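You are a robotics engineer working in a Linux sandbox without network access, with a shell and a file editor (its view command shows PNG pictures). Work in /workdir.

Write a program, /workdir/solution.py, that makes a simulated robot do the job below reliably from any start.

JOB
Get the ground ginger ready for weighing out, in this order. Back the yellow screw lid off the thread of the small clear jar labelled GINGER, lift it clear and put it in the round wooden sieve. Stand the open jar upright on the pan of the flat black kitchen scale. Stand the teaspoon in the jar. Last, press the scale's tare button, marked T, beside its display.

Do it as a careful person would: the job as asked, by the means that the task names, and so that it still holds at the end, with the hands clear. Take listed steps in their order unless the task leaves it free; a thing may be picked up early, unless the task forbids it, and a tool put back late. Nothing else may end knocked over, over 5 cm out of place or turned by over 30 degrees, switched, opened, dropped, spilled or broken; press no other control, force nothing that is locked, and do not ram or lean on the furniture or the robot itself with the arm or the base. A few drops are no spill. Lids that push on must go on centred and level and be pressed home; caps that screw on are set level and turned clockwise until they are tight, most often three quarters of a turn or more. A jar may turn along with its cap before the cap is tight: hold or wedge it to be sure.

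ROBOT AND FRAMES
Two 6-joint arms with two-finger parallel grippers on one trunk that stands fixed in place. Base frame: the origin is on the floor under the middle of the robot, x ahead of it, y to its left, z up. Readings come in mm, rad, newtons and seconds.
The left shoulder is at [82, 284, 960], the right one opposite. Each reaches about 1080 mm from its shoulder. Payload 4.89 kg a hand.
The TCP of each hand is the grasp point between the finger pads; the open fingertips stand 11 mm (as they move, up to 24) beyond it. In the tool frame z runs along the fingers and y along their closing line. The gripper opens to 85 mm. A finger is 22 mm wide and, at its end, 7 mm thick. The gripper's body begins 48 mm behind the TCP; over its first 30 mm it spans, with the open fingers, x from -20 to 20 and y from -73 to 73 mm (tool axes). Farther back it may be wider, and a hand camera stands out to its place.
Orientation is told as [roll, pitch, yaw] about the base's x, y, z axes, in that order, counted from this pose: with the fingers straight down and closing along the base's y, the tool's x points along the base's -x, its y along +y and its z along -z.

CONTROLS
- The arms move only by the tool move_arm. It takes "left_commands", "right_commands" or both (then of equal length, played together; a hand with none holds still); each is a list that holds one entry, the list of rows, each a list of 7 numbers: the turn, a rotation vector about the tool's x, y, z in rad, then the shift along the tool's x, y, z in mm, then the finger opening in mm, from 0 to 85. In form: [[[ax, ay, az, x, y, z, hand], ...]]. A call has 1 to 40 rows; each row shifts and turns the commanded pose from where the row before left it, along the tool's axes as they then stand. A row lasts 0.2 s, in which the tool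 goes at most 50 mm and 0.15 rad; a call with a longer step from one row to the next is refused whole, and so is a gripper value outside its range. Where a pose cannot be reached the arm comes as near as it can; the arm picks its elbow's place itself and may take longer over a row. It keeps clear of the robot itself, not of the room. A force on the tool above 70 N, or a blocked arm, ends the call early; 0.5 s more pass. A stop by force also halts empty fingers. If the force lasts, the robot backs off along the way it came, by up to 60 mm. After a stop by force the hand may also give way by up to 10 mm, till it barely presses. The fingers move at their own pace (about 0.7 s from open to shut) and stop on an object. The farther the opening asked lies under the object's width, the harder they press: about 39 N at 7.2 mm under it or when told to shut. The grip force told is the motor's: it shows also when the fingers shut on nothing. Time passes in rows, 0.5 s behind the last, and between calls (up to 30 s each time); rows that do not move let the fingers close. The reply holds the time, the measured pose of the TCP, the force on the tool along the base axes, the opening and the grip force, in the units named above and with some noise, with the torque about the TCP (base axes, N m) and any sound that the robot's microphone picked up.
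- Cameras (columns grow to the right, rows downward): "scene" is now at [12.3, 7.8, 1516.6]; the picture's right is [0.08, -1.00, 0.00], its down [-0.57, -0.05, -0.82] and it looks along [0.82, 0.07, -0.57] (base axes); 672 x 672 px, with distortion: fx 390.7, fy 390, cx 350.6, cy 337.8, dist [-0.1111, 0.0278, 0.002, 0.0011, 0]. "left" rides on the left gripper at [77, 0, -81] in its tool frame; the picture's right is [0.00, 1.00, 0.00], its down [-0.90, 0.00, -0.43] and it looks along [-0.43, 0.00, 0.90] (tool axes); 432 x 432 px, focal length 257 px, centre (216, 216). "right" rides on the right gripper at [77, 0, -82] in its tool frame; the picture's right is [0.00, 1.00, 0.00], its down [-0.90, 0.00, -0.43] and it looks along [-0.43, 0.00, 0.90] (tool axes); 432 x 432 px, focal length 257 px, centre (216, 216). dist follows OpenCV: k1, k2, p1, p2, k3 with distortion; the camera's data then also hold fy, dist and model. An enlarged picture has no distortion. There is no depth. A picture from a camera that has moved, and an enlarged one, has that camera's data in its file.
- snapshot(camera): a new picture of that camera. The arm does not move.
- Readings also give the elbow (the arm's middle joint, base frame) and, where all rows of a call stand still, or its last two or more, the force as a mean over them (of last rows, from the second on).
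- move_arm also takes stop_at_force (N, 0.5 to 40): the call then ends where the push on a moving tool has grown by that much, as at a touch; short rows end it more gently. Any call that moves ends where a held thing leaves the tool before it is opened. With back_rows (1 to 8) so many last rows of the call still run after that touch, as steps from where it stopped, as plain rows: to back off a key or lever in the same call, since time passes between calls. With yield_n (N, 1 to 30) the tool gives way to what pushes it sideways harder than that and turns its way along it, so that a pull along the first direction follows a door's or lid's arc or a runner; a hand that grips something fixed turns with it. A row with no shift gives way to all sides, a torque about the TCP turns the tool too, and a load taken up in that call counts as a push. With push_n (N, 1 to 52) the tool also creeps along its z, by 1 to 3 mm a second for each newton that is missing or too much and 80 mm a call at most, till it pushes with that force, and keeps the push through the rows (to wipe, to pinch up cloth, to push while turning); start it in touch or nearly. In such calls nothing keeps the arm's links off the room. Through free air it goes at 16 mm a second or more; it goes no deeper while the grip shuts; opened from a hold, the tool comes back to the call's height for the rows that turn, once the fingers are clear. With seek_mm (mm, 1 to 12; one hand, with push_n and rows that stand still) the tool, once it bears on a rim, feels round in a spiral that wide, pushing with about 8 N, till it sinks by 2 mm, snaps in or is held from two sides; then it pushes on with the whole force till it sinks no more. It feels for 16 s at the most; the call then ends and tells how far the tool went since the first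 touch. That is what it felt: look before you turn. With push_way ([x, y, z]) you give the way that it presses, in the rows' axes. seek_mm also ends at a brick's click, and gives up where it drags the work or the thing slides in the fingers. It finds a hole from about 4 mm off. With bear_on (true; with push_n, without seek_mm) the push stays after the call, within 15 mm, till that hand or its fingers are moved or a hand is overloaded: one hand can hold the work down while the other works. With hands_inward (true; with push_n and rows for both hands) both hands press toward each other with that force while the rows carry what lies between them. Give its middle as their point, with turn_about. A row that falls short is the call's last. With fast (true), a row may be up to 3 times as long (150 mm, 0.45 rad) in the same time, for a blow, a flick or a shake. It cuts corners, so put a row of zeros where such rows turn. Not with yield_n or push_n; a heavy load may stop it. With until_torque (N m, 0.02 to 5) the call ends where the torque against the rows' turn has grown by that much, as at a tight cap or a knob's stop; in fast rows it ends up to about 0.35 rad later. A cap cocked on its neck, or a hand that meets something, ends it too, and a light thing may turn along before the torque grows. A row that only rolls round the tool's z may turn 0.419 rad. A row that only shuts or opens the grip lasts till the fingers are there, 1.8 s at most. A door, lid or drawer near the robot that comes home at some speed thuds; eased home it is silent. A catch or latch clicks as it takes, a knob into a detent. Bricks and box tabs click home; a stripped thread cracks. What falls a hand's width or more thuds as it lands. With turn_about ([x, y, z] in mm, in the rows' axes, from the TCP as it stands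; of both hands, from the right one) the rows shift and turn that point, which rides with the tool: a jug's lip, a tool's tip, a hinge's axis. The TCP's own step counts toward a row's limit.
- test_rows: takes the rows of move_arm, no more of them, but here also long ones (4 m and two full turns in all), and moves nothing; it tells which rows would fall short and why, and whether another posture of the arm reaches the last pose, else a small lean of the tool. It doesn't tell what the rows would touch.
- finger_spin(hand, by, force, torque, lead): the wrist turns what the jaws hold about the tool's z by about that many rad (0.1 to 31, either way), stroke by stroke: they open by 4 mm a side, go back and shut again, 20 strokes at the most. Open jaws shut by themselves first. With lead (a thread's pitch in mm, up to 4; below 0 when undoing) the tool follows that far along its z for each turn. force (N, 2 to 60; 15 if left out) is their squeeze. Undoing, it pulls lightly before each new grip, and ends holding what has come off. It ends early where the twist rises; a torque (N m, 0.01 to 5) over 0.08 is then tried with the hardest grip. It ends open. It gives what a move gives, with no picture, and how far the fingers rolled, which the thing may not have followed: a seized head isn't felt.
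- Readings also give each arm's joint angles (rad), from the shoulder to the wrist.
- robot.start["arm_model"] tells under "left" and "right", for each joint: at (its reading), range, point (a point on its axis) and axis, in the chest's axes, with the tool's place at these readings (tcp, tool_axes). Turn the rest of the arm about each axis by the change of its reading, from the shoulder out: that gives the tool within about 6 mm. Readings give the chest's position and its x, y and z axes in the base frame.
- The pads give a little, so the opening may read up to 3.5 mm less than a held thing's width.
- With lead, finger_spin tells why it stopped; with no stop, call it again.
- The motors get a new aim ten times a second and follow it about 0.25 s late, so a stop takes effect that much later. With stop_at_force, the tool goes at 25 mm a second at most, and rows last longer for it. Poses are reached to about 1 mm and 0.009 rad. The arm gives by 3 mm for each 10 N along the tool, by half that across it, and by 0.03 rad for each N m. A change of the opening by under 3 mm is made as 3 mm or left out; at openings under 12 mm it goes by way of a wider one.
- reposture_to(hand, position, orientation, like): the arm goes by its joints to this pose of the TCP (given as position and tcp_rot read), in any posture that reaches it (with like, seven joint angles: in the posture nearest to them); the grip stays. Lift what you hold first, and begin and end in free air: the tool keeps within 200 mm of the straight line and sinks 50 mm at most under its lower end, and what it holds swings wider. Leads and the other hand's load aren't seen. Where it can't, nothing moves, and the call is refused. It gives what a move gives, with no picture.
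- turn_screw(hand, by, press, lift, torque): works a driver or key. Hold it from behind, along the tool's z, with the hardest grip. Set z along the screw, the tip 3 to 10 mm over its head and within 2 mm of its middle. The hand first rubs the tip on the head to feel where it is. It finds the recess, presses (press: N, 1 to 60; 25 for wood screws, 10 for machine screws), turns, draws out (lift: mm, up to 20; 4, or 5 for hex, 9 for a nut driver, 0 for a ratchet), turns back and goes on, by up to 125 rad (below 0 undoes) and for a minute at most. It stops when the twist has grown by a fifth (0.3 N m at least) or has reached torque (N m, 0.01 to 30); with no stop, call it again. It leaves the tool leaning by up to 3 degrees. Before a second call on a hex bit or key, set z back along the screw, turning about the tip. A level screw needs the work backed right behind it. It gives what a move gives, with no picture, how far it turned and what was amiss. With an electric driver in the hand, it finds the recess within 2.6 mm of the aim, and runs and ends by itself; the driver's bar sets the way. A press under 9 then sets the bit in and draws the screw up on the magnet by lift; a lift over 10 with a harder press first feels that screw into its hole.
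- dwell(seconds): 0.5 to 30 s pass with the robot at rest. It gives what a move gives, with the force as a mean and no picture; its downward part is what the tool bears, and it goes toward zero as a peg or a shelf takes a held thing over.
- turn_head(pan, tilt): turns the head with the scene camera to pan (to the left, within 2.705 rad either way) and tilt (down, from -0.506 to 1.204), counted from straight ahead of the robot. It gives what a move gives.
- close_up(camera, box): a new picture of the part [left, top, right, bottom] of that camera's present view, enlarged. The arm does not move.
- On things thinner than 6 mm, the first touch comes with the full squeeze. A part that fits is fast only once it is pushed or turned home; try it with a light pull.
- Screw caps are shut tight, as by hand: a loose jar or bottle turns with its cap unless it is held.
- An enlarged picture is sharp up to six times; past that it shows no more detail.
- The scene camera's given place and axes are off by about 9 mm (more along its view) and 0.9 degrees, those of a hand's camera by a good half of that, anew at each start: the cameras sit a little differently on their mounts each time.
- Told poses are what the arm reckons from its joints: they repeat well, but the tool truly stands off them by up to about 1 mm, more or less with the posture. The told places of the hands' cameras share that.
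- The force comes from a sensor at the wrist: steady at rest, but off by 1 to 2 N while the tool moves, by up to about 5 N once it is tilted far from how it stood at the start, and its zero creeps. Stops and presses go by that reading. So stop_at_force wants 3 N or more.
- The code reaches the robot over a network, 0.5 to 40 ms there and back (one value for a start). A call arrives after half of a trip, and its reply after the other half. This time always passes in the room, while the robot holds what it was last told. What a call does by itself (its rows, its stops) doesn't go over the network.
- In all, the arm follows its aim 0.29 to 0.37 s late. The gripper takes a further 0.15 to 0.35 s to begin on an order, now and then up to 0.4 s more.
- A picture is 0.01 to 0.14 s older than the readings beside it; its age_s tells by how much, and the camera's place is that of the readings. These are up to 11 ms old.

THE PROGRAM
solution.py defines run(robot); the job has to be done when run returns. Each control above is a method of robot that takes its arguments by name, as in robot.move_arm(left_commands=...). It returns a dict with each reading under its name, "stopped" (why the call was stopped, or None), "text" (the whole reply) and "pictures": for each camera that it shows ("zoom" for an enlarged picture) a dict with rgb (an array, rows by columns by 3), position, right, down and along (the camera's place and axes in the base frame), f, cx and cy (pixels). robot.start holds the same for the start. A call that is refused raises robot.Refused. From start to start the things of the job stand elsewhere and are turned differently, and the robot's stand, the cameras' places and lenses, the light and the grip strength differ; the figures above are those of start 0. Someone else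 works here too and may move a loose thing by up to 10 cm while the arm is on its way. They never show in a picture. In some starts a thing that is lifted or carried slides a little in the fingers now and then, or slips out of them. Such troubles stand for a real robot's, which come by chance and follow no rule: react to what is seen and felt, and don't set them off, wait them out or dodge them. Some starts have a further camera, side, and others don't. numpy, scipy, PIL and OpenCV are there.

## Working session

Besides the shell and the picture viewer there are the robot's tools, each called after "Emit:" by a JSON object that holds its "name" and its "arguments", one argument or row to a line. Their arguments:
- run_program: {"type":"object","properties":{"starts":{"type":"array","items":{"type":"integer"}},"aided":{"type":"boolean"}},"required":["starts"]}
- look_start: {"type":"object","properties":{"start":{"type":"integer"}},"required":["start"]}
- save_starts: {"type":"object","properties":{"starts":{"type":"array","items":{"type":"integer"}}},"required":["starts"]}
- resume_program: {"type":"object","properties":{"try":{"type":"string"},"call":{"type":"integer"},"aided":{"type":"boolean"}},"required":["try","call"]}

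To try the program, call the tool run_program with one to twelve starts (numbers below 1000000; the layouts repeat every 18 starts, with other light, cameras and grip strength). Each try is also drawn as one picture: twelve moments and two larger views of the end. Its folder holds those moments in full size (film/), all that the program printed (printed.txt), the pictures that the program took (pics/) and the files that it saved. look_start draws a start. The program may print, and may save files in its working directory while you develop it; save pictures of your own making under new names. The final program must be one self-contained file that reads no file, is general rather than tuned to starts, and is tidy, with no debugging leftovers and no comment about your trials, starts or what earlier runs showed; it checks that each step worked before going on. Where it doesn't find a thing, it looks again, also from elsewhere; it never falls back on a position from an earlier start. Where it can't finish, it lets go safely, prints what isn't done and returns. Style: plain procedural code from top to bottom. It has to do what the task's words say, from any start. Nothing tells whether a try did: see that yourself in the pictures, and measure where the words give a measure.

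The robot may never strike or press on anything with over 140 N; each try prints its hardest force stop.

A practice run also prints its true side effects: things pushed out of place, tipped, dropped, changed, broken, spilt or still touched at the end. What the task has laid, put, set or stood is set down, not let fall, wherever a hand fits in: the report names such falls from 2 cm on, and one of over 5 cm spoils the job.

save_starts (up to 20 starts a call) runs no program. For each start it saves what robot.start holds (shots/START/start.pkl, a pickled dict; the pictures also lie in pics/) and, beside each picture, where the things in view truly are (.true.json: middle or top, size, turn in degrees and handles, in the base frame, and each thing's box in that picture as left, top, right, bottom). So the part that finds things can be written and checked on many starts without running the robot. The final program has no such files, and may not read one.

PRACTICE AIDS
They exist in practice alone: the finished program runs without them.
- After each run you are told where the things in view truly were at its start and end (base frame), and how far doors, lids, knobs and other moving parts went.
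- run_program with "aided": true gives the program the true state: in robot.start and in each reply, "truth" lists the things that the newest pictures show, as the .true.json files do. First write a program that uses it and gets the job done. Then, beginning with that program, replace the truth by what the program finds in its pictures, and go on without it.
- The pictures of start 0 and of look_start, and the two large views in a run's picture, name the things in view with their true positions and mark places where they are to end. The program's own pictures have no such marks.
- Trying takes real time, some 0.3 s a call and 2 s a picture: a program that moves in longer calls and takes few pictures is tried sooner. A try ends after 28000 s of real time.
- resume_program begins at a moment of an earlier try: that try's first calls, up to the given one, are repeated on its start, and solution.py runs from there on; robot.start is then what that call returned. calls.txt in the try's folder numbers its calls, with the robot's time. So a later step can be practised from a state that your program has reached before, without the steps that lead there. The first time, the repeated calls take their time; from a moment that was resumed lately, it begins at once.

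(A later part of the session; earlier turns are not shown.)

```bash
cd /workdir && cat src/g_job.py
```

```text
# ---------------------------------------------------------------- the survey

def survey(robot):
    """Look over the counter with both hands, set up their cameras and find everything."""
    move(robot, 'left', (at((600, 340), 330), tool(15, 0)))
    views = [look(robot, 'left')]
    orientation = Rotation.from_matrix(tool(10, 45, 180) @ DOWN).as_euler('xyz').tolist()
    position = at((570, -260), 320).tolist()
    now.update(robot.reposture_to(hand='right', position=position, orientation=orientation, like=WRIST_UP))
    views.append(look(robot, 'right'))
    for xy, height, angles in (((700, -120), 250, (40, 45, 230)), ((600, -40), 270, (35, 60, 165))):
        move(robot, 'right', (at(xy, height), tool(*angles)))
        views.append(look(robot, 'right'))
    move(robot, 'right', resting('right'))
    for xy, height, angles in (((690, 260), 290, (-75, 0)), ((700, 130), 250, (-170, -25)),
                               ((800, 280), 260, (-165, -35))):
        move(robot, 'left', (at(xy, height), tool(*angles)))
        views.append(look(robot, 'left'))
    calibrate(views)
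    fan = find_fan(views)
    if fan is not None:
        world['fan'] = fan
    for name in ('lid', 'sieve', 'scale', 'spoon'):
        found = FINDERS[name](views)
        if found is None:
            search(robot, name)
        else:
            world[name] = found
        if name == 'lid':  # from here on the jar only hides things, or passes for them
            for view in views:
                mask_out(view, column(world['lid'][:2] + circle(16) * (JAR_RADIUS + 3), LID_TOP + 2))
    map_clutter(views)


# ---------------------------------------------------------------- opening the jar

def side_grip(xy, base, heading):
    """The right hand's pose round the jar."""
    return at(xy, base + 52), tool(heading, 72, 180)


def lid_grip(xy, heading):
    """The left hand's pose for turning the lid, straight from above."""
    return at(xy, LID_TOP + 4), tool(heading, 0, 180)


def top_grips(xy, height):
    """The left hand's poses from above on something round, the most upright first."""
    return [(at(xy, height), tool(outward('left', xy) + turn, pitch, 180))
            for pitch in (0, 12, 22, 32, 42) for turn in (30, 55, -30, 15, -55, 80, -80, -15)]


def hold_jar(hand, xy, base, top):
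    heights = base + np.linspace(8, top - 8, 5)
    hold(hand, np.vstack([lifted(xy[:2] + circle(10) * (JAR_RADIUS - 8), height) for height in heights]), 8)


def hold_lid(xy, top):
    hold('left', lifted(xy[:2] + circle(10) * (LID_RADIUS - 8), top - LID_HEIGHT / 2), 8)


def opening_headings(xy):
    """Headings for the right hand on the jar and for the middle of the left hand's strokes; None without room."""
    room = obstacles('lid')

    def gap(headings):
        right = side_grip(xy, 0, headings[0])
        strokes = [lid_grip(xy, headings[1] + turn) for turn in (-STROKE / 2, STROKE / 2)]
        left = [raised(strokes[0], 60), *strokes, raised(strokes[1], 35)]
        return min(clearance('right', [backed(right, 120), right], room, 85, other=ASIDE),
                   clearance('left', left, room, 80, other=right))

    straight = outward('right', xy)
    options = [(straight + turn, straight + turn + more) for turn in (0, 10, -10, 20, -20, 30) for more in (0, 12)]
    return choose(options, gap, wanted=4, least=2)


def bare_spots(reaches):
    """Bare places on the counter, outside the sieve and off the scale, within each hand's distance of its shoulder."""
    spots = world['bare']
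    ok = (distances(spots, world['sieve']) > SIEVE_RADIUS) & (floor_under(spots) == 0)
    for hand, reach in reaches.items():
        ok &= distances(spots, SHOULDER[hand]) < reach
    return spots[ok]


def bring_jar_closer(robot):
    """With the left hand, move the shut jar to a bare spot where both hands can work on it."""
    room, spots = obstacles('lid'), bare_spots(dict(left=790, right=950))
    free = room.query(lifted(spots, 10))[0]
    ok = (free > JAR_RADIUS + 20) & (distances(spots, world['sieve']) > SIEVE_RADIUS + 100)
    cost = distances(spots, world['lid']) - 2 * np.minimum(free, 90)
    spot = next((spot for spot in spots[ok][np.argsort(cost[ok])][:200:4] if opening_headings(spot) is not None), None)
    if spot is None:
        raise Failed('there is no free spot where both hands reach the jar')

    def gap(start):
        end = shifted(start, world['lid'], spot)
        poses = [backed(start, 110), start, raised(start, 50), raised(end, 50), end, backed(end, 110)]
        return clearance('left', poses, room, 85)

    goal = choose(top_grips(world['lid'], LID_TOP - LID_HEIGHT), gap, least=-15)
    if goal is None:
        raise Failed('the jar is out of reach')
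    grip(robot, 'left', 85)
    goal = close_in(robot, 'left', 'lid', goal, (110, 70, 40, 0))
    if goal is None:
        return
    move(robot, 'left', goal)
    with suppress(Slipped):
        if shut_on(robot, 'left', JAR_RADIUS):
            hold_jar('left', world['lid'], 0, LID_TOP)
            goal = shifted(pose('left'), world['lid'], spot)
            route = carry_route('left', goal, room, (30, 50, 80, 120))
            if route is None:
                raise Failed('there is no free way for the jar')
            for end in route:
                move(robot, 'left', end, 20)
            set_down(robot, 'left', goal)
    world['lid'][:2] = pose('left')[0][:2]
    let_go(robot, 'left', 85, 110)
    find_again(robot, 'lid', look(robot, 'left'))


def take_jar(robot, name, heading, watcher=None):
    """Close the right hand round the jar, going by its 'lid' or by the open 'jar'; False if it has to be tried anew."""
    grip(robot, 'right', 85)
    base = world['jar'][2] if name == 'jar' else 0
    goal = close_in(robot, 'right', name, side_grip(world[name], base, heading), (120, 85, 55, 25, 0), watcher)
    if goal is None:
        return False
    move(robot, 'right', goal)
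    if shut_on(robot, 'right', JAR_RADIUS):
        hold_jar('right', pose('right')[0], base, JAR_HEIGHT)
        return True
    let_go(robot, 'right')
    search(robot, name)
    return False


def steady_jar(robot):
    """Take hold of the shut jar with the right hand, and note the heading for the middle of the left hand's strokes."""
    for _ in range(8):
        headings = opening_headings(world['lid'])
        if headings is None:
            rest(robot, 'right')
            bring_jar_closer(robot)
            continue
        rest(robot, 'left')
        if take_jar(robot, 'lid', headings[0]):
            world['stroke'] = headings[1]
            return
    raise Failed('the jar could not be taken hold of')


def unscrew_lid(robot):
    """Hold the jar with the right hand, and turn the lid with the left till it follows a light pull.

    A lid that has been off before may lie loose, and is pulled at before it is turned.
    """
    was_off = world.pop('jar', None) is not None
    if 'right' not in loads:
        steady_jar(robot)
    start = lid_grip(world['lid'], world['stroke'] - STROKE / 2)
    travel(robot, 'left', raised(start, 45))
    if move(robot, 'left', start, touch=10):
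        raise Failed('the left hand does not get onto the lid')
    for stroke in range(16):
        if not shut_on(robot, 'left', LID_RADIUS):
            raise Failed('the left hand does not get a grip on the lid')
        if stroke or not was_off:
            move(robot, 'left', (pose('left')[0], tool(world['stroke'] + STROKE / 2, 0, 180)))
        follows = (was_off or stroke >= 2) and not move(robot, 'left', raised(pose('left'), 18), 1.5, touch=6)
        if follows or emptied('left'):
            break
        grip(robot, 'left', 80)
        move(robot, 'left', start)
    else:
        raise Failed('the lid does not come off its thread')
    world['jar'] = np.r_[pose('right')[0][:2], 0]
    hold_lid(pose('left')[0], LID_TOP + pose('left')[0][2] - start[0][2])


# ---------------------------------------------------------------- the lid into the sieve

def pick_up_lid(robot):
    """Pick the lid up from where it has fallen; False if it has to be tried anew."""
    if world['lid'][2] == LID_TOP:  # back on the jar, it may have caught the thread
        unscrew_lid(robot)
        return True
    if 'right' in loads:
        let_go(robot, 'right')
        rest(robot, 'right')
    room = obstacles('lid')
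    goal = choose(top_grips(world['lid'], world['lid'][2] + 6),
                  lambda goal: clearance('left', [backed(goal, 90), goal, raised(goal, 30)], room, 85), least=-15)
    if goal is None:
        raise Failed('the lid lies out of reach')
    grip(robot, 'left', 85)
    goal = close_in(robot, 'left', 'lid', goal, (90, 55, 25))
    if goal is None:
        return False
    move(robot, 'left', goal, 4, touch=5)
    if shut_on(robot, 'left', LID_RADIUS):
        hold_lid(world['lid'], world['lid'][2])
        return True
    let_go(robot, 'left', 85, 90)
    search(robot, 'lid')
    return False


def lower_lid_into_sieve(robot):
    """Lay the held lid on the sieve's mesh; False if it has to be tried anew."""
    room = obstacles()
    options = []
    for _, axes in top_grips(world['sieve'], 0):
        lid = loads['left'][:, :3] @ axes.T
        options.append((at(world['sieve'] - lid.mean(axis=0)[:2], SIEVE_FLOOR + 7 - lid[:, 2].min()), axes))
    goal = choose(options, lambda goal: clearance('left', [backed(goal, 130), goal], room, 80), least=-15)
    if goal is None:
        raise Failed('the sieve is out of reach')
    goal = close_in(robot, 'left', 'sieve', goal, (130, 95, 65))
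    if goal is None:
        return False
    set_down(robot, 'left', goal)
    if pose('left')[0][2] > goal[0][2] + 22:  # it rests on the rim
        move(robot, 'left', backed(goal, 130), 20)
        return False
    let_go(robot, 'left', 80, 130)
    return True


def lay_lid_in_sieve(robot):
    """Lift the lid clear and lay it in the sieve, till it is seen there."""
    for _ in range(10):
        with suppress(Slipped):
            if 'left' not in loads and not pick_up_lid(robot):
                continue
            if 'lid' in world:
                del world['lid']
                move(robot, 'left', raised(pose('left'), 18), 10)
            if not lower_lid_into_sieve(robot):
                continue
        if opening['left'] == 0:
            let_go(robot, 'left', 85, 60)
        world['lid'] = np.r_[pose('left')[0][:2], 0]
        view = look(robot, 'left')
        lid, sieve = find_lid([view]), find_sieve([view], world['sieve'])
        if lid is None or sieve is None:
            search(robot, 'sieve')
            search(robot, 'lid')
        else:
            world.update(lid=lid, sieve=sieve)
        if apart(world['lid'], world['sieve']) < SIEVE_RADIUS - LID_RADIUS + 5:
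            return
    raise Failed('the lid does not get into the sieve')


# ---------------------------------------------------------------- the jar onto the scale

def jar_grips(xy, base, turns):
    return [side_grip(xy, base, outward('right', xy) + turn) for turn in turns]


def carry_jar_to_pan(robot):
    """Carry the held jar to the pan and set it down. If it slides in the fingers short of the scale, put it back."""
    start, before, room = pose('right'), look(robot, 'right'), obstacles('jar', 'scale')
    ginger = lifted(world['jar'][:2] + lattice(range(-27, 28), range(-27, 28)), world['jar'][2] + GINGER_DEPTH)
    for _ in range(4):
        scale = world['scale']
        pan = placed(scale, PAN)
        goal = choose(jar_grips(pan, SCALE_HEIGHT, (0, 10, -10, 20, 30)),
                      lambda goal: clearance('right', [raised(goal, 25), goal, backed(goal, 120)], room, 85, ASIDE),
                      least=-15)
        route = goal and carry_route('right', goal, room, goal[0][2] - pose('right')[0][2] + np.array([22, 40, 70]))
        if route is None:
            raise Failed('there is no free way for the jar to the scale')
        short_of_scale = [end for end in zip(*line('right', *route, 5, 1)) if off_scale(end[0]) > JAR_RADIUS + 12]
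        for end in route[:1] + short_of_scale[-1:]:
            move(robot, 'right', end, 15)
            if likeness(before, look(robot, 'right'), ginger, 6) < 0.65:
                move(robot, 'right', shifted((end[0], start[1]), end[0], start[0]), 15)
                set_down(robot, 'right', start)
                return
        move(robot, 'right', route[1], 15)
        find_again(robot, 'scale', look_down_at(robot, at(pan, 0), 400))
        if not differ(scale, world['scale']):
            break
    set_down(robot, 'right', goal)


def take_open_jar(robot):
    """Close the right hand round the open jar, with the left camera watching; False if it has to be tried anew."""
    jar = world['jar']
    look_down_at(robot, at(jar, GINGER_DEPTH), 330)
    room = obstacles('jar')
    goal = choose(jar_grips(jar, jar[2], (0, 10, -10, 20, -20, 30)),
                  lambda goal: clearance('right', [backed(goal, 120), goal], room, 85), wanted=5, least=-10)
    if goal is None:
        raise Failed('the open jar is out of reach')
    return take_jar(robot, 'jar', bearing(goal[1][:, 2]), 'left')


def stand_jar_on_scale(robot):
    """Set the jar on the pan, till it is seen standing there."""
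    for _ in range(8):
        if 'right' not in loads:
            view = look_down_at(robot, at(world['jar'], GINGER_DEPTH), 320)
            find_again(robot, 'scale', view)
            find_again(robot, 'jar', view)
            if apart(world['jar'], placed(world['scale'], PAN)) < 30:
                return
            if not take_open_jar(robot):
                continue
        rest(robot, 'left')
        with suppress(Slipped):
            carry_jar_to_pan(robot)
        world['jar'] = np.r_[pose('right')[0][:2], floor_under(pose('right')[0])]
        let_go(robot, 'right')
        rest(robot, 'right')
    raise Failed('the jar does not get onto the pan')


# ---------------------------------------------------------------- the spoon into the jar

def spoon_grip(spoon, along, lean, skew=0):
    """The left hand's pose with its fingertips down beside the handle, leaning away from the bowl."""
    axes = tool(spoon[2] + 180 + skew, -lean)
    tips = at(placed(spoon, [along, 0]), floor_under(spoon) + FINGER_HALF * abs(axes[2, 0]))
    return tips - axes[:, 2] * fingertip(30), axes


def choose_spoon_grip(along, leans, least):
    """A grip at this place on the handle, with one of these leans, that leaves the least gap; else None."""
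    room = obstacles('spoon', 'scale') if floor_under(world['spoon']) else obstacles('spoon')
    return choose([spoon_grip(world['spoon'], along, lean, skew) for skew in (0, 12, -12) for lean in leans],
                  lambda goal: clearance('left', [backed(goal, 90), goal, raised(goal, 40)], room, 30),
                  wanted=8, least=least)


def pick_up_spoon(robot, goal):
    """Pinch the spoon's handle and lift it; False if it has to be tried anew."""
    grip(robot, 'left', 30)
    goal = close_in(robot, 'left', 'spoon', goal, (90, 60, 35, 12))
    if goal is None:
        return False
    move(robot, 'left', raised(goal, -5), 2, touch=4)
    if not 1.5 < grip(robot, 'left', 0) < 13:
        let_go(robot, 'left', 30, 90)
        search(robot, 'spoon')
        return False
    position, axes = pose('left')
    spoon = world.pop('spoon')
    towards_bowl = np.cross(UP, axes[:, 1])[:2]
    middle = position[:2] + towards_bowl * ((spoon[:2] - position[:2]) @ towards_bowl)
    hold('left', lifted(middle + np.linspace(-58, 58, 11)[:, None] * towards_bowl, floor_under(spoon) + 8), 12)
    move(robot, 'left', raised(pose('left'), 40), 10)
    return True


def lay_spoon_closer(robot):
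    """Move the spoon, held anyhow, to a bare spot where it can be taken the right way."""
    goal = choose_spoon_grip(SPOON_NECK, (0, 15, -15, 25, -25, -35, -45), -20)
    if goal is None:
        raise Failed('the spoon is out of reach')
    lean = np.degrees(np.arcsin(goal[1][:, 2] @ way(world['spoon'][2])))
    room, spots = obstacles('spoon'), bare_spots(dict(left=740))
    spots = spots[np.argsort(-room.query(lifted(spots, 5))[0])][:60:3]

    def gap(place):
        free = room.query(lifted(placed(place, [[-70, 0], [0, 0], [70, 0]]), 5))[0].min() - 15
        grips = spoon_grip(place, SPOON_NECK, lean), spoon_grip(place, SPOON_PINCH, 25)
        return min(free, *(clearance('left', [backed(end, 90), end], room, 30) for end in grips))

    turns = (120, -120, 80, -80, 40, -40)
    place = choose([np.r_[spot, outward('left', spot) + turn] for spot in spots for turn in turns], gap)
    if place is None:
        raise Failed('there is no free spot for the spoon')
    if pick_up_spoon(robot, goal):
        goal = spoon_grip(place, SPOON_NECK, lean)
        travel(robot, 'left', raised(goal, 30))
        set_down(robot, 'left', goal)
        let_go(robot, 'left', 30, 90)
        world['spoon'] = place


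def lower_spoon_into_jar(robot, before):
    """Stand the held spoon in the jar, bowl down; False if the jar is not where the picture from before shows it."""
    ends = loads['left'][[0, -1], :3]
    towards_bowl = (ends[1] - ends[0]) / np.linalg.norm(ends[1] - ends[0])
    tip = ends[1] + 12 * towards_bowl
    pitch = np.degrees(np.arctan2(towards_bowl[0], towards_bowl[2]))
    room, foot = obstacles('jar', 'scale'), at(world['jar'], world['jar'][2] + 22)
    options = [tool(outward('left', foot) + turn, pitch) for turn in (0, -15, 15, -30, 30)]
    goal = choose([(foot - axes @ tip, axes) for axes in options],
                  lambda goal: clearance('left', [raised(goal, 115), goal, backed(goal, 100)], room, 30))
    if goal is None:
        raise Failed('the spoon cannot be brought over the jar')
    travel(robot, 'left', raised(goal, 115))
    across = np.outer(np.arange(-50, 51, 2), way(bearing(foot - before['place']) + 90))
    if likeness(before, look(robot, 'right'), foot + across[:, None] + np.outer(np.arange(-22, 40, 2), UP)) < 0.7:
        return False
    move(robot, 'left', goal, touch=4)
    if pose('left')[0][2] > goal[0][2] + 25:  # it has met the rim
        move(robot, 'left', raised(goal, 115), 20)
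        return False
    let_go(robot, 'left', 24, 100)
    return True


def look_at_scale(robot):
    """The right camera's view from its resting place, without the left hand or its shadow in it."""
    rest(robot, 'left')
    return look(robot, 'right')


def stand_spoon_in_jar(robot):
    """Put the spoon in the jar, till its handle is seen sticking out and the scale shows another weight."""
    before = look_at_scale(robot)
    for _ in range(10):
        with suppress(Slipped):
            if 'left' not in loads:
                goal = choose_spoon_grip(SPOON_PINCH, (25, 32, 18), 0)
                if goal is None or placed(world['spoon'], [SPOON_PINCH, 0])[0] < world['edge']:
                    lay_spoon_closer(robot)
                    continue
                if not pick_up_spoon(robot, goal):
                    continue
            if not lower_spoon_into_jar(robot, before):
                stand_jar_on_scale(robot)
                before = look_at_scale(robot)
                continue
        last = pose('left')[0]
        after = look_at_scale(robot)
        if new_handle(before, after) > 0.38 and likeness(before, after, display_points()) < 0.6:
            return
        grip(robot, 'left', 85)
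        search(robot, 'spoon', last)
    raise Failed('the spoon does not get into the jar')


# ---------------------------------------------------------------- taring, and the whole job

def press_tare(robot):
    """Press the button with an edge of the shut right fingers, till the display has settled at "0 g"."""
    grip(robot, 'right', 0)
    edge = np.array([-9, 0, fingertip(0) - 0.5])
    for attempt in range(10):
        button, room = placed(world['scale'], BUTTON), obstacles('scale')
        options = [tool(outward('right', button) + turn, pitch, 180) for pitch in (35, 45) for turn in (0, -15, 15, 30)]
        goal = choose([(at(button, SCALE_HEIGHT + 3) - axes @ edge, axes) for axes in options],
                      lambda goal: clearance('right', [backed(goal, 110), goal], room, 1))
        if goal is None:
            raise Failed('the tare button is out of reach')
        goal = close_in(robot, 'right', 'scale', goal, (110,))
        if goal is None:
            continue
        move(robot, 'right', raised(goal, 12), 20)
        move(robot, 'right', raised(goal, 4), 5, touch=6)
        now.update(robot.dwell(seconds=1.5))  # the weight has to be steady when it is taken
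        move(robot, 'right', raised(goal, -5 - attempt / 2), touch=8)
        move(robot, 'right', raised(goal, 12), 10)
        move(robot, 'right', backed(goal, 110), 20)
        now.update(robot.dwell(seconds=1.5))
        if shows_zero(look(robot, 'right')):
            return
    raise Failed('the display does not show 0 g')


def withdraw(robot):
    """Set down whatever is still held, let go and take both hands away."""
    for hand in ('left', 'right'):
        try:
            if hand in loads:
                move(robot, hand, raised(pose(hand), -300), touch=5)
            if opening[hand] == 0 and now[hand + '_width'] > 3:
                let_go(robot, hand, 85, 60)
            rest(robot, hand)
        except (Failed, robot.Refused) as trouble:
            print(f'The {hand} hand stays where it is: {trouble}.')


def run(robot):
    now.update(robot.start)
    world['counter'] = 900.0  # a worktop's usual height, until it is measured
    for hand in ('left', 'right'):
        camera_fix[hand], opening[hand] = np.zeros(6), 85
    steps = [(survey, 'find the things'),
             (unscrew_lid, 'unscrew the lid'),
             (lay_lid_in_sieve, 'put the lid in the sieve'),
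             (stand_jar_on_scale, 'stand the jar on the scale'),
             (stand_spoon_in_jar, 'stand the spoon in the jar'),
             (press_tare, 'press the tare button')]
    for number, (step, words) in enumerate(steps):
        try:
            step(robot)
        except (Failed, robot.Refused) as trouble:
            print(f'Not done: {", ".join(words for _, words in steps[number:])} ({trouble}).')
            break
        print(f'Done: {words}.')
    withdraw(robot)
```

```bash
cd /workdir && cat src/e_plan.py && cat src/c_find.py
```

```text
# ---------------------------------------------------------------- planning

def tool(heading, pitch, roll=0):
    """The tool's axes: fingers down, tipped forward along the heading, then rolled (180 puts the camera on top)."""
    tipped = Rotation.from_euler('ZY', [heading, -pitch], degrees=True).as_matrix()
    return tipped @ DOWN @ Rotation.from_euler('z', roll, degrees=True).as_matrix()


def pose(hand):
    """Where the hand is now."""
    axes = Rotation.from_euler('xyz', now[hand + '_tcp_rot']).as_matrix() @ DOWN
    return np.array(now[hand + '_position'], float), axes


def resting(hand):
    """A pose that is up and back, out of the other hand's way."""
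    if hand == 'left':
        return at((560, 380), 300), tool(20, 25, 180)
    return at((520, -290), 300), tool(30, 66, 180)


def backed(goal, distance):
    return goal[0] - goal[1][:, 2] * distance, goal[1]


def raised(goal, height):
    return goal[0] + UP * height, goal[1]


def shifted(goal, start, end):
    """A pose moved level by as much as lies between two places."""
    return goal[0] + np.r_[end[:2] - start[:2], 0], goal[1]


def outward(hand, xy):
    """The heading from the arm's shoulder to a place."""
    return bearing(np.asarray(xy[:2]) - SHOULDER[hand][:2])


def hand_balls(width):
    """Balls (x, y, z, radius, in the tool frame) that cover the hand: first the fingers, then camera and body."""
    tip, half = fingertip(width), width / 2
    finger = np.array([[-5, half + 4, tip - 6, 6], [5, half + 4, tip - 6, 6], [0, half + 6, tip - 22, 11],
                       [0, half + 11, tip - 42, 15], [0, 40 + 0.42 * half, -52, 20], [0, 40 + 0.35 * half, -80, 22]])
    body = [[0, -22, -74, 24], [0, 22, -74, 24], [74, 0, -107, 22], [90, 0, -107, 22], [50, 0, -115, 18],
            [-44, 0, -100, 17], [-44, 0, -118, 17], *([0, 0, z, 40] for z in (-135, -170, -205, -240, -270))]
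    return np.vstack([finger, finger * [1, -1, 1, 1], body])


def arm_shape(hand, positions, frames):
    """For each pose: with what ease the arm reaches it (as a gap), its last joint's angle, and points on its links.

    The left arm works with its first wrist joint behind the tool, the right arm with that joint ahead of it or above.
    """
    side = 1 if hand == 'left' else -1
    along = frames[:, :, 2]
    wrist = positions - WRIST_TO_TCP * along
    span = wrist - SHOULDER[hand]
    turn = np.arctan2(span[:, 1], span[:, 0]) + side * np.arcsin(np.minimum(WRIST_ASIDE / np.hypot(*span[:, :2].T), 1))
    across = np.column_stack([-np.sin(turn), np.cos(turn), 0 * turn])
    link = side * np.cross(along, across)
    bend = np.linalg.norm(link, axis=1)
    link /= np.maximum(bend, 1e-6)[:, None]
    roll = np.degrees(np.arctan2(np.sum(link * frames[:, :, 1], axis=1), -np.sum(link * frames[:, :, 0], axis=1)))
    knuckle = wrist - WRIST_LINK * link
    forearm_end = knuckle + side * WRIST_ASIDE * across
    span = forearm_end - SHOULDER[hand]
    length = np.linalg.norm(span, axis=1, keepdims=True)
    ahead = (length ** 2 + UPPER_ARM ** 2 - FOREARM ** 2) / (2 * length)
    aloft = np.sqrt(np.maximum(UPPER_ARM ** 2 - ahead ** 2, 0))
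    elbow = SHOULDER[hand] + (ahead * span + aloft * np.cross(span, across)) / length
    fold = np.sum(link * (elbow - forearm_end), axis=1)
    ease = np.min([length[:, 0] - 290, 3 * (UPPER_ARM + FOREARM - 6 - length[:, 0]), 200 * (bend - 0.35),
                   3 * (174 - np.abs(roll)), 0.9 * FOREARM - fold], axis=0)
    points = [forearm_end + part * (elbow - forearm_end) for part in np.linspace(0, 1, 9)]
    points += [knuckle + side * aside * across for aside in (0, 45, 90, 160)]
    points += [(knuckle + wrist) / 2, knuckle - 25 * link]
    return ease, roll, np.stack(points, axis=1)


def body_balls(hand, positions, frames, width, load=None):
    """The middles, in each pose, and the radii of balls that cover the load, the hand and the arm."""
    links = arm_shape(hand, positions, frames)[2]
    balls = hand_balls(width) if load is None else np.vstack([load, hand_balls(width)])
    middles = positions[:, None] + np.einsum('nij,kj->nki', frames, balls[:, :3])
    return np.concatenate([middles, links], axis=1), np.r_[balls[:, 3], np.full(links.shape[1], 44)]


def line(hand, start, goal, step, turn):
    """Poses along a straight move. The tool rolls the long way round where the short way crosses its joint's stop."""
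    change = start[1].T @ goal[1]
    normal = np.cross(UP, change[:, 2])
    swing = normal / max(np.linalg.norm(normal), 1e-9) * np.arctan2(np.linalg.norm(normal), change[2, 2])
    left_over = Rotation.from_rotvec(-swing).as_matrix() @ change
    short = np.arctan2(left_over[1, 0], left_over[0, 0])
    for twist in (short, short - np.copysign(2 * np.pi, short)):
        count = max(np.linalg.norm(goal[0] - start[0]) / step, np.hypot(np.linalg.norm(swing), twist) / turn, 1)
        parts = np.linspace(0, 1, int(np.ceil(count)) + 1)[:, None]
        positions = start[0] + parts * (goal[0] - start[0])
        frames = start[1] @ (Rotation.from_rotvec(parts * swing) * Rotation.from_rotvec(parts * twist * UP)).as_matrix()
        if np.abs(np.diff(arm_shape(hand, positions, frames)[1])).max() < 180:
            break
    return positions, frames


def thing_points(name):
    """Points on a thing, as it stands now."""
    thing = world[name]
    if name == 'lid':
        return column(thing[:2] + np.vstack([circle(24) * JAR_RADIUS, circle(8) * 18]), thing[2])
    if name == 'jar':
        return column(thing[:2] + circle(24) * JAR_RADIUS, thing[2] + JAR_HEIGHT)
    if name == 'sieve':
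        return column(thing + np.vstack([circle(60) * SIEVE_RADIUS, circle(60) * (SIEVE_RADIUS - 4)]), SIEVE_HEIGHT)
    if name == 'scale':
        top = lattice(np.linspace(-1, 1, 23), np.linspace(-1, 1, 18)).reshape(-1, 2) * SCALE_HALF
        return column(placed(thing, top), SCALE_HEIGHT)
    if name == 'spoon':
        return column(placed(thing, np.vstack(spoon_outline()[:2])), 12)
    if name == 'fan':
        return column(thing + circle(60) * FAN_REACH, 450)
    return thing


def obstacles(*skip):
    """A search tree of points on all that stands on the counter, but for the things named."""
    names = [name for name in (*FINDERS, 'fan', 'clutter') if name in world and name not in skip]
    return cKDTree(np.vstack([thing_points(name) for name in names]))


def clearance(hand, poses, room, width=None, other=None):
    """The least gap to the room, to the other arm and to the arm's limits along straight moves through these poses.

    The opening and the other hand's pose are the present ones unless they are given.
    Parts of the arm that are hardly moved from where they are now count as having more room than they do.
    """
    present = tuple(part[None] for part in pose(hand))
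    lines = [line(hand, start, goal, 12, 0.15) for start, goal in zip(poses, poses[1:])]
    positions, frames = (np.concatenate(part) for part in zip(present, *lines))
    ease = arm_shape(hand, positions, frames)[0][1:].min()
    if ease < -15:
        return -np.inf
    middles, radii = body_balls(hand, positions, frames, width or now[hand + '_width'], loads.get(hand))
    radii = radii - np.maximum(20 - np.linalg.norm(middles[1:] - middles[0], axis=2), 0)
    middles, body = middles[1:], FINGER_BALLS + len(loads.get(hand, ()))
    to_things = room.query(middles, distance_upper_bound=100)[0] - radii
    to_counter = (middles[..., 2] - radii - world['counter'])[:, body:]
    partner = OTHER[hand]
    position, axes = other or pose(partner)
    theirs, their_radii = body_balls(partner, position[None], axes[None], 85)
    between = np.linalg.norm(middles[:, :, None] - theirs[0], axis=3) - radii[..., None] - their_radii
    if other or partner in loads:
        between = between[..., FINGER_BALLS:]
    return min(ease, between.min(), to_things.min(), to_counter.min()) if between.min() > 0 else -np.inf


def choose(options, gap, wanted=12, least=0):
    """The first option with the gap wanted, else the roomiest one that has the least gap, else None."""
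    best, widest = None, least
    for option in options:
        width = gap(option)
        if width >= wanted:
            return option
        if width > widest + (0 if best is None else 1):
            best, widest = option, width
    return best


def free_route(hand, goal):
    """Poses that lead the hand through free air to a goal: straight, or over the things in between; else None."""
    start, room = pose(hand), obstacles()
    routes = [[start, goal]]
    for height in (150, 200, 250, 300):
        first, last = (raised(end, max(world['counter'] + height - end[0][2], 0)) for end in (start, goal))
        middle = at((start[0] + goal[0]) / 2, height)
        middle -= way(outward(hand, middle)) * max(apart(middle, SHOULDER[hand]) - 650, 0)
        routes += [[start, first, last, goal], [start, (middle, start[1]), (middle, goal[1]), goal]]
    routes += [[start, backed(start, back), resting(hand), backed(goal, back), goal] for back in (0, 60)]
    return choose(routes, lambda route: clearance(hand, route, room), wanted=25, least=-15)


def carry_route(hand, goal, room, heights):
    """Poses that lead up and across to above a goal, as low as there is room for; else None."""
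    start = pose(hand)
    routes = [[raised(start, height), (np.r_[goal[0][:2], start[0][2] + height], goal[1])] for height in heights]
    return choose(routes, lambda route: clearance(hand, route, room), wanted=15, least=-15)


# ---------------------------------------------------------------- finding things

def climb(score, start, steps):
    """The best place near the start, and its score."""
    simplex = np.vstack([start, start + np.diag(steps)])
    best = minimize(lambda x: -score(x), start, method='Nelder-Mead',
                    options=dict(initial_simplex=simplex, xatol=0.1, fatol=1e-3))
    return best.x, -best.fun


def pooled(parts):
    """The mean of (values, in sight) pairs along their last axis; it counts less where little is in sight."""
    total = sum((values * ok).sum(axis=-1) for values, ok in parts)
    count = sum(ok.sum(axis=-1) for _, ok in parts)
    return total / np.maximum(count, 0.7 * parts[0][1].shape[-1])


def outline(views, colour, centres, radius, bottom, top, gap):
    """How much more of a colour lies just inside than just outside the outlines of upright cylinders."""
    out = circle(48)
    parts = []
    for view in views:
        height = np.where((view['place'][:2] - centres) @ out.T > radius, bottom, top)
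        inner, ok = sample(view, view[colour], lifted(centres[:, None] + (radius - gap) * out, height))
        outer, also = sample(view, view[colour], lifted(centres[:, None] + (radius + gap) * out, height))
        parts.append((inner - outer, ok & also))
    return pooled(parts)


def filling(views, colour, centres, radius, height):
    """How much of a colour lies in level discs."""
    disc = np.vstack([circle(12) * radius, circle(6) * radius / 2])
    return pooled([sample(view, view[colour], lifted(centres[:, None] + disc, height)) for view in views])


def share(views, colour, thing, points, heights, present=True):
    """How much of a colour is present at (or absent from) points on a thing."""
    parts = [sample(view, view[colour], lifted(placed(thing, points), heights)[None]) for view in views]
    return pooled([(values if present else 1 - values, ok) for values, ok in parts])[0]


def candidates(near, step):
    """Places to try: those near a last sighting, or all."""
    centres = cells(step).reshape(-1, 2)
    return centres if near is None else centres[distances(centres, near) < 150]


def find_round(views, centres, colour, radius, height, top, gaps):
    """Fit an upright cylinder of a colour, starting from the best of these places: its edge, fill and place."""
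    def edge(centres, gap):
        return outline(views, colour, centres, radius, top - height, top, gap)

    start = centres[(filling(views, colour, centres, 0.75 * radius, top) + edge(centres, 7)).argmax()]
    centres = start + lattice(np.arange(-10, 11, 2), np.arange(-10, 11, 2)).reshape(-1, 2)
    start = centres[sum(edge(centres, gap) for gap in gaps).argmax()]
    xy, fit = climb(lambda xy: np.mean([edge(xy[None], gap) for gap in gaps]), start, [1, 1])
    return fit, filling(views, colour, xy[None], 0.75 * radius, top)[0], np.r_[xy, top]


def find_shape(views, near, colour, inside, heights, outside):
    """The best fits (x, y, heading) of a flat shape: its colour is at its inside points and not at its outside ones."""
    step, level = 3, np.mean(heights)
    parts = [sample(view, view[colour], lifted(cells(step), level)) for view in views]
    count = sum(ok.astype(np.float32) for _, ok in parts)
    flat = sum(values * ok for values, ok in parts) / np.maximum(count, 1)
    flat[count == 0] = 0.4
    allowed = True if near is None else distances(cells(step), near) < 150
    size = int(np.linalg.norm(outside, axis=1).max() / step) + 2
    rough = []
    for heading in range(0, 360, 4):
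        kernel = np.zeros((2 * size + 1,) * 2, np.float32)
        for points, sign in ((inside, 1), (outside, -1)):
            spots = np.rint(placed(np.array([0, 0, heading]), points) / step).astype(int) + size
            np.add.at(kernel, tuple(spots.T), sign / len(points))
        fit = cv2.filter2D(flat, -1, kernel) * allowed
        i, j = np.unravel_index(fit.argmax(), fit.shape)
        rough.append((fit[i, j], AREA[0] + i * step, AREA[2] + j * step, heading))

    def score(thing):
        return share(views, colour, thing, inside, heights) + share(views, colour, thing, outside, level, False) - 1

    return [climb(score, np.array(start[1:], float), [2, 2, 2]) for start in sorted(rough)[-6:]]


def lid_tops(xy):
    """The height that the lid's top would have at each place: on the jar or, once it is off, on what is there."""
    if 'jar' not in world:
        return np.full(len(xy), LID_TOP)
    floor = np.where(distances(xy, world['sieve']) < SIEVE_RADIUS, SIEVE_FLOOR, floor_under(xy))
    return np.where(distances(xy, world['jar']) < JAR_RADIUS + 20, LID_TOP, floor + LID_HEIGHT)


def find_lid(views, near=None):
    """The lid's middle and the height of its top."""
    centres = candidates(near, 8)
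    tops = lid_tops(centres)
    found = [find_round(views, centres[tops == top], 'yellow', LID_RADIUS, LID_HEIGHT, top, (1, 3))
             for top in np.unique(tops)]
    world['score'] = max(found, key=lambda item: item[0])[:2]
    found = [(fit, lid) for fit, fill, lid in found if fit > max(0.33, 1 - fill) and lid_tops(lid[None]) == lid[2]]
    return max(found, key=lambda item: item[0])[1] if found else None


def find_jar(views, near=None):
    """The open jar's middle, by the ginger in it, and the height of what it stands on."""
    base = SCALE_HEIGHT / 2
    for _ in range(2):
        centres = candidates(near, 8)
        centres = centres[distances(centres, world['sieve']) > SIEVE_RADIUS]
        top = GINGER_DEPTH + base
        fit, fill, near = find_round(views, centres, 'ginger', JAR_RADIUS - 3, GINGER_DEPTH - 3, top, (3, 6))
        base = floor_under(near)
    world['score'] = fit, fill
    return np.r_[near[:2], base] if fit > 0.3 and fill > 0.5 else None


def find_sieve(views, near=None):
    """The sieve's middle."""
    def score(centres, gap):
        return outline(views, 'beech', centres, SIEVE_RADIUS, 0, SIEVE_HEIGHT, gap)

    centres = candidates(near, 6)
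    xy, fit = climb(lambda xy: score(xy[None], 3)[0], centres[score(centres, 5).argmax()], [3, 3])
    world['score'] = fit,
    return xy if fit > 0.2 else None


def find_fan(views):
    """The middle of the foot of a table fan, whose head overhangs the counter; None if there is none."""
    centres = candidates(None, 10)
    score = outline(views, 'blue', centres, FAN_FOOT, 0, 10, 12) + filling(views, 'blue', centres, 70, 15)
    world['score'] = score.max(),
    return centres[score.argmax()] if score.max() > 0.8 else None


def scale_outline(gaps):
    """Points along the scale's sides, short of its corners, so far outside of them."""
    along = np.linspace(-0.8, 0.8, 20)
    sides = []
    for half_x, half_y in (np.add(SCALE_HALF, gap) for gap in gaps):
        sides += [lattice(along * half_x, [-half_y, half_y]), lattice([-half_x, half_x], along * half_y)]
    return np.vstack([side.reshape(-1, 2) for side in sides])


def find_scale(views, near=None):
    """The scale's middle and the heading from its display to its back."""
    gaps = np.array([1, 3, 6, 10])
    found = find_shape(views, near, 'black', scale_outline(-gaps), SCALE_HEIGHT - 6, scale_outline(gaps))
    scale, fit = max(found, key=lambda item: item[1])
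    options = scale, scale + [0, 0, 180]
    if 'scale' in world:
        front, back = (way(option[2]) @ way(world['scale'][2]) for option in options)
    else:
        front, back = filling(views, 'light', np.array([placed(one, DISPLAY) for one in options]), 11, SCALE_HEIGHT)
    world['score'] = fit, abs(front - back)
    if fit < 0.45 or abs(front - back) < 0.2:
        return None
    return options[0] if front > back else options[1]


def off_scale(xy):
    """How far places lie outside the scale's outline."""
    local = placed(np.array([0, 0, -world['scale'][2]]), xy[..., :2] - world['scale'][:2])
    return np.linalg.norm(np.maximum(np.abs(local) - SCALE_HALF, 0), axis=-1)


def floor_under(xy):
    """The height of what a thing at this place stands on: the scale or the counter."""
    return SCALE_HEIGHT * (off_scale(xy) == 0)


def spoon_outline():
    """Points on the spoon's handle, in its bowl, left and right of its handle, and round its ends."""
    along = np.arange(-66, 22, 3)
    handle, left, right = (lattice(along, across).reshape(-1, 2) for across in ([-2, 2], [9], [-9]))
    bowl = np.vstack([circle(24) * [17, 10], circle(12) * [8, 5]]) + [49, 0]
    ends = np.vstack([circle(36)[-15:] * [26, 20] + [49, 0], circle(36)[:16] * [26, 20] + [49, 0],
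                      lattice([-75, -78], [-3, 0, 3]).reshape(-1, 2)])
    return handle, bowl, left, right, ends


def find_spoon(views, near=None):
    """The lying spoon's middle and the heading from its handle to its bowl: on the wood, or else on something dark."""
    handle, bowl, left, right, ends = spoon_outline()
    inside, outside = np.vstack([handle, bowl]), np.vstack([left, right, ends])
    rise = np.interp(handle[:, 0], [-45, 20], [1.5, 13])
    for colour, base in (('steel', 0), ('shine', 0), ('shine', SCALE_HEIGHT)):
        found = []
        for spoon, fit in find_shape(views, near, colour, inside, base + np.r_[rise, np.full(len(bowl), 8)], outside):
            beside = min(share(views, colour, spoon, side, base + 7, False) for side in (left, right))
            around = share(views, colour, spoon, ends, base + 8, False)
            weakest = min(share(views, colour, spoon, handle, base + rise) + beside,
                          share(views, colour, spoon, bowl, base + 8) + around) - 1
            found.append((fit, weakest, spoon))
        fit, weakest, spoon = max(found, key=lambda item: item[0] + item[1])
        world['score'] = fit, weakest
        if fit > 0.5 and weakest > 0.35 and base == floor_under(spoon):
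            return spoon
    return None


FINDERS = dict(lid=find_lid, jar=find_jar, sieve=find_sieve, scale=find_scale, spoon=find_spoon)


def map_clutter(views):
    """Note where the counter is bare, and the space that the other things on it may take up."""
    step = 8
    xy = cells(step)
    solid = []
    for height in range(0, 130, step):
        parts = [sample(view, view['clutter'], lifted(xy, height)) for view in views]
        through = sum(ok & (values < 0.3) for values, ok in parts)
        solid.append(through < np.maximum(1, sum(ok for _, ok in parts) // 2 - 1))
    solid = np.logical_and.accumulate(solid)
    counter = xy[..., 0] > xy[np.argmax(solid[0].mean(axis=1) < 0.7), 0, 0] + step
    known = obstacles('fan').query(lifted(xy, 0), distance_upper_bound=40)[0] < 22
    known |= distances(xy, world['sieve']) < SIEVE_RADIUS
    standing = ndimage.binary_opening(solid[2] & counter & ~known, np.ones((2, 2)))
    solid &= ndimage.binary_dilation(standing, iterations=2) & counter & ~known
    skin = solid & ~ndimage.binary_erosion(solid, border_value=1)
    skin[-1] = solid[-1]
    world['clutter'] = np.vstack([lifted(xy[layer], level * step) for level, layer in enumerate(skin)])
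    world['edge'] = xy[counter][:, 0].min()
    world['bare'] = xy[ndimage.distance_transform_edt(counter & ~solid[0]) * step > 50]


def display_points(half_height=8):
    """A grid of points on the scale's display, two to the mm."""
    grid = lattice(np.arange(-half_height, half_height, 0.5), np.arange(-25, 25, 0.5))
    return lifted(placed(world['scale'], DISPLAY + grid), SCALE_HEIGHT)


def shows_zero(view):
    """Whether the display reads "0 g": the writing is short, and the figure in its left half has one tall hole."""
    light, ok = sample(view, view['light'], display_points(12))
    ink = np.exp(light) < np.percentile(np.exp(light), [4, 80]).mean()
    written = np.flatnonzero(ink[8:-8].mean(axis=0) > 0.15)
    if not ok.all() or len(written) == 0 or np.ptp(written) > 65:
        return False
    holes = ndimage.binary_fill_holes(ink) & ~ink
    return ndimage.binary_erosion(holes[:, 50:], np.ones((13, 1))).any()


def likeness(before, after, points, slack=0):
    """How alike two pictures' fine detail is where the first shows a grid of points: 1 if nothing has changed.

    The detail may have shifted by as many steps of the grid as the slack tells.
    """
    patches = (sample(before, view['light'], points)[0] for view in (before, after))
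    old, new = (patch - cv2.GaussianBlur(patch, (0, 0), 3) for patch in patches)
    rows, columns = old.shape
    return cv2.matchTemplate(new, old[slack:rows - slack, slack:columns - slack], cv2.TM_CCOEFF_NORMED).max()


def new_handle(before, after):
    """How plainly a thin handle has come to stick out of the jar between two pictures from one place, from 0 to 1."""
    jar, heights = world['jar'], np.arange(60, 125, 3)
    change = log_colours(after) - log_colours(before)
    change -= np.median(change, axis=(0, 1))
    across = way(bearing(jar - before['place']) + 90)[:2]
    at_rim, lean = lattice(np.arange(-36, 37, 1.5), np.arange(-0.9, 0.9, 0.04)).reshape(-1, 2, 1).transpose(1, 0, 2)
    lines = jar[:2] + (at_rim + lean * (heights - JAR_HEIGHT))[..., None] * across
    on, left, right = (sample(before, change, lifted(lines + gap * across, jar[2] + heights))[0] for gap in (0, -8, 8))
    contrast = np.abs([on, on - left, on - right]).max(axis=3).min(axis=0)
    return ramp(contrast, 0.03, 0.12).mean(axis=1).max()
```

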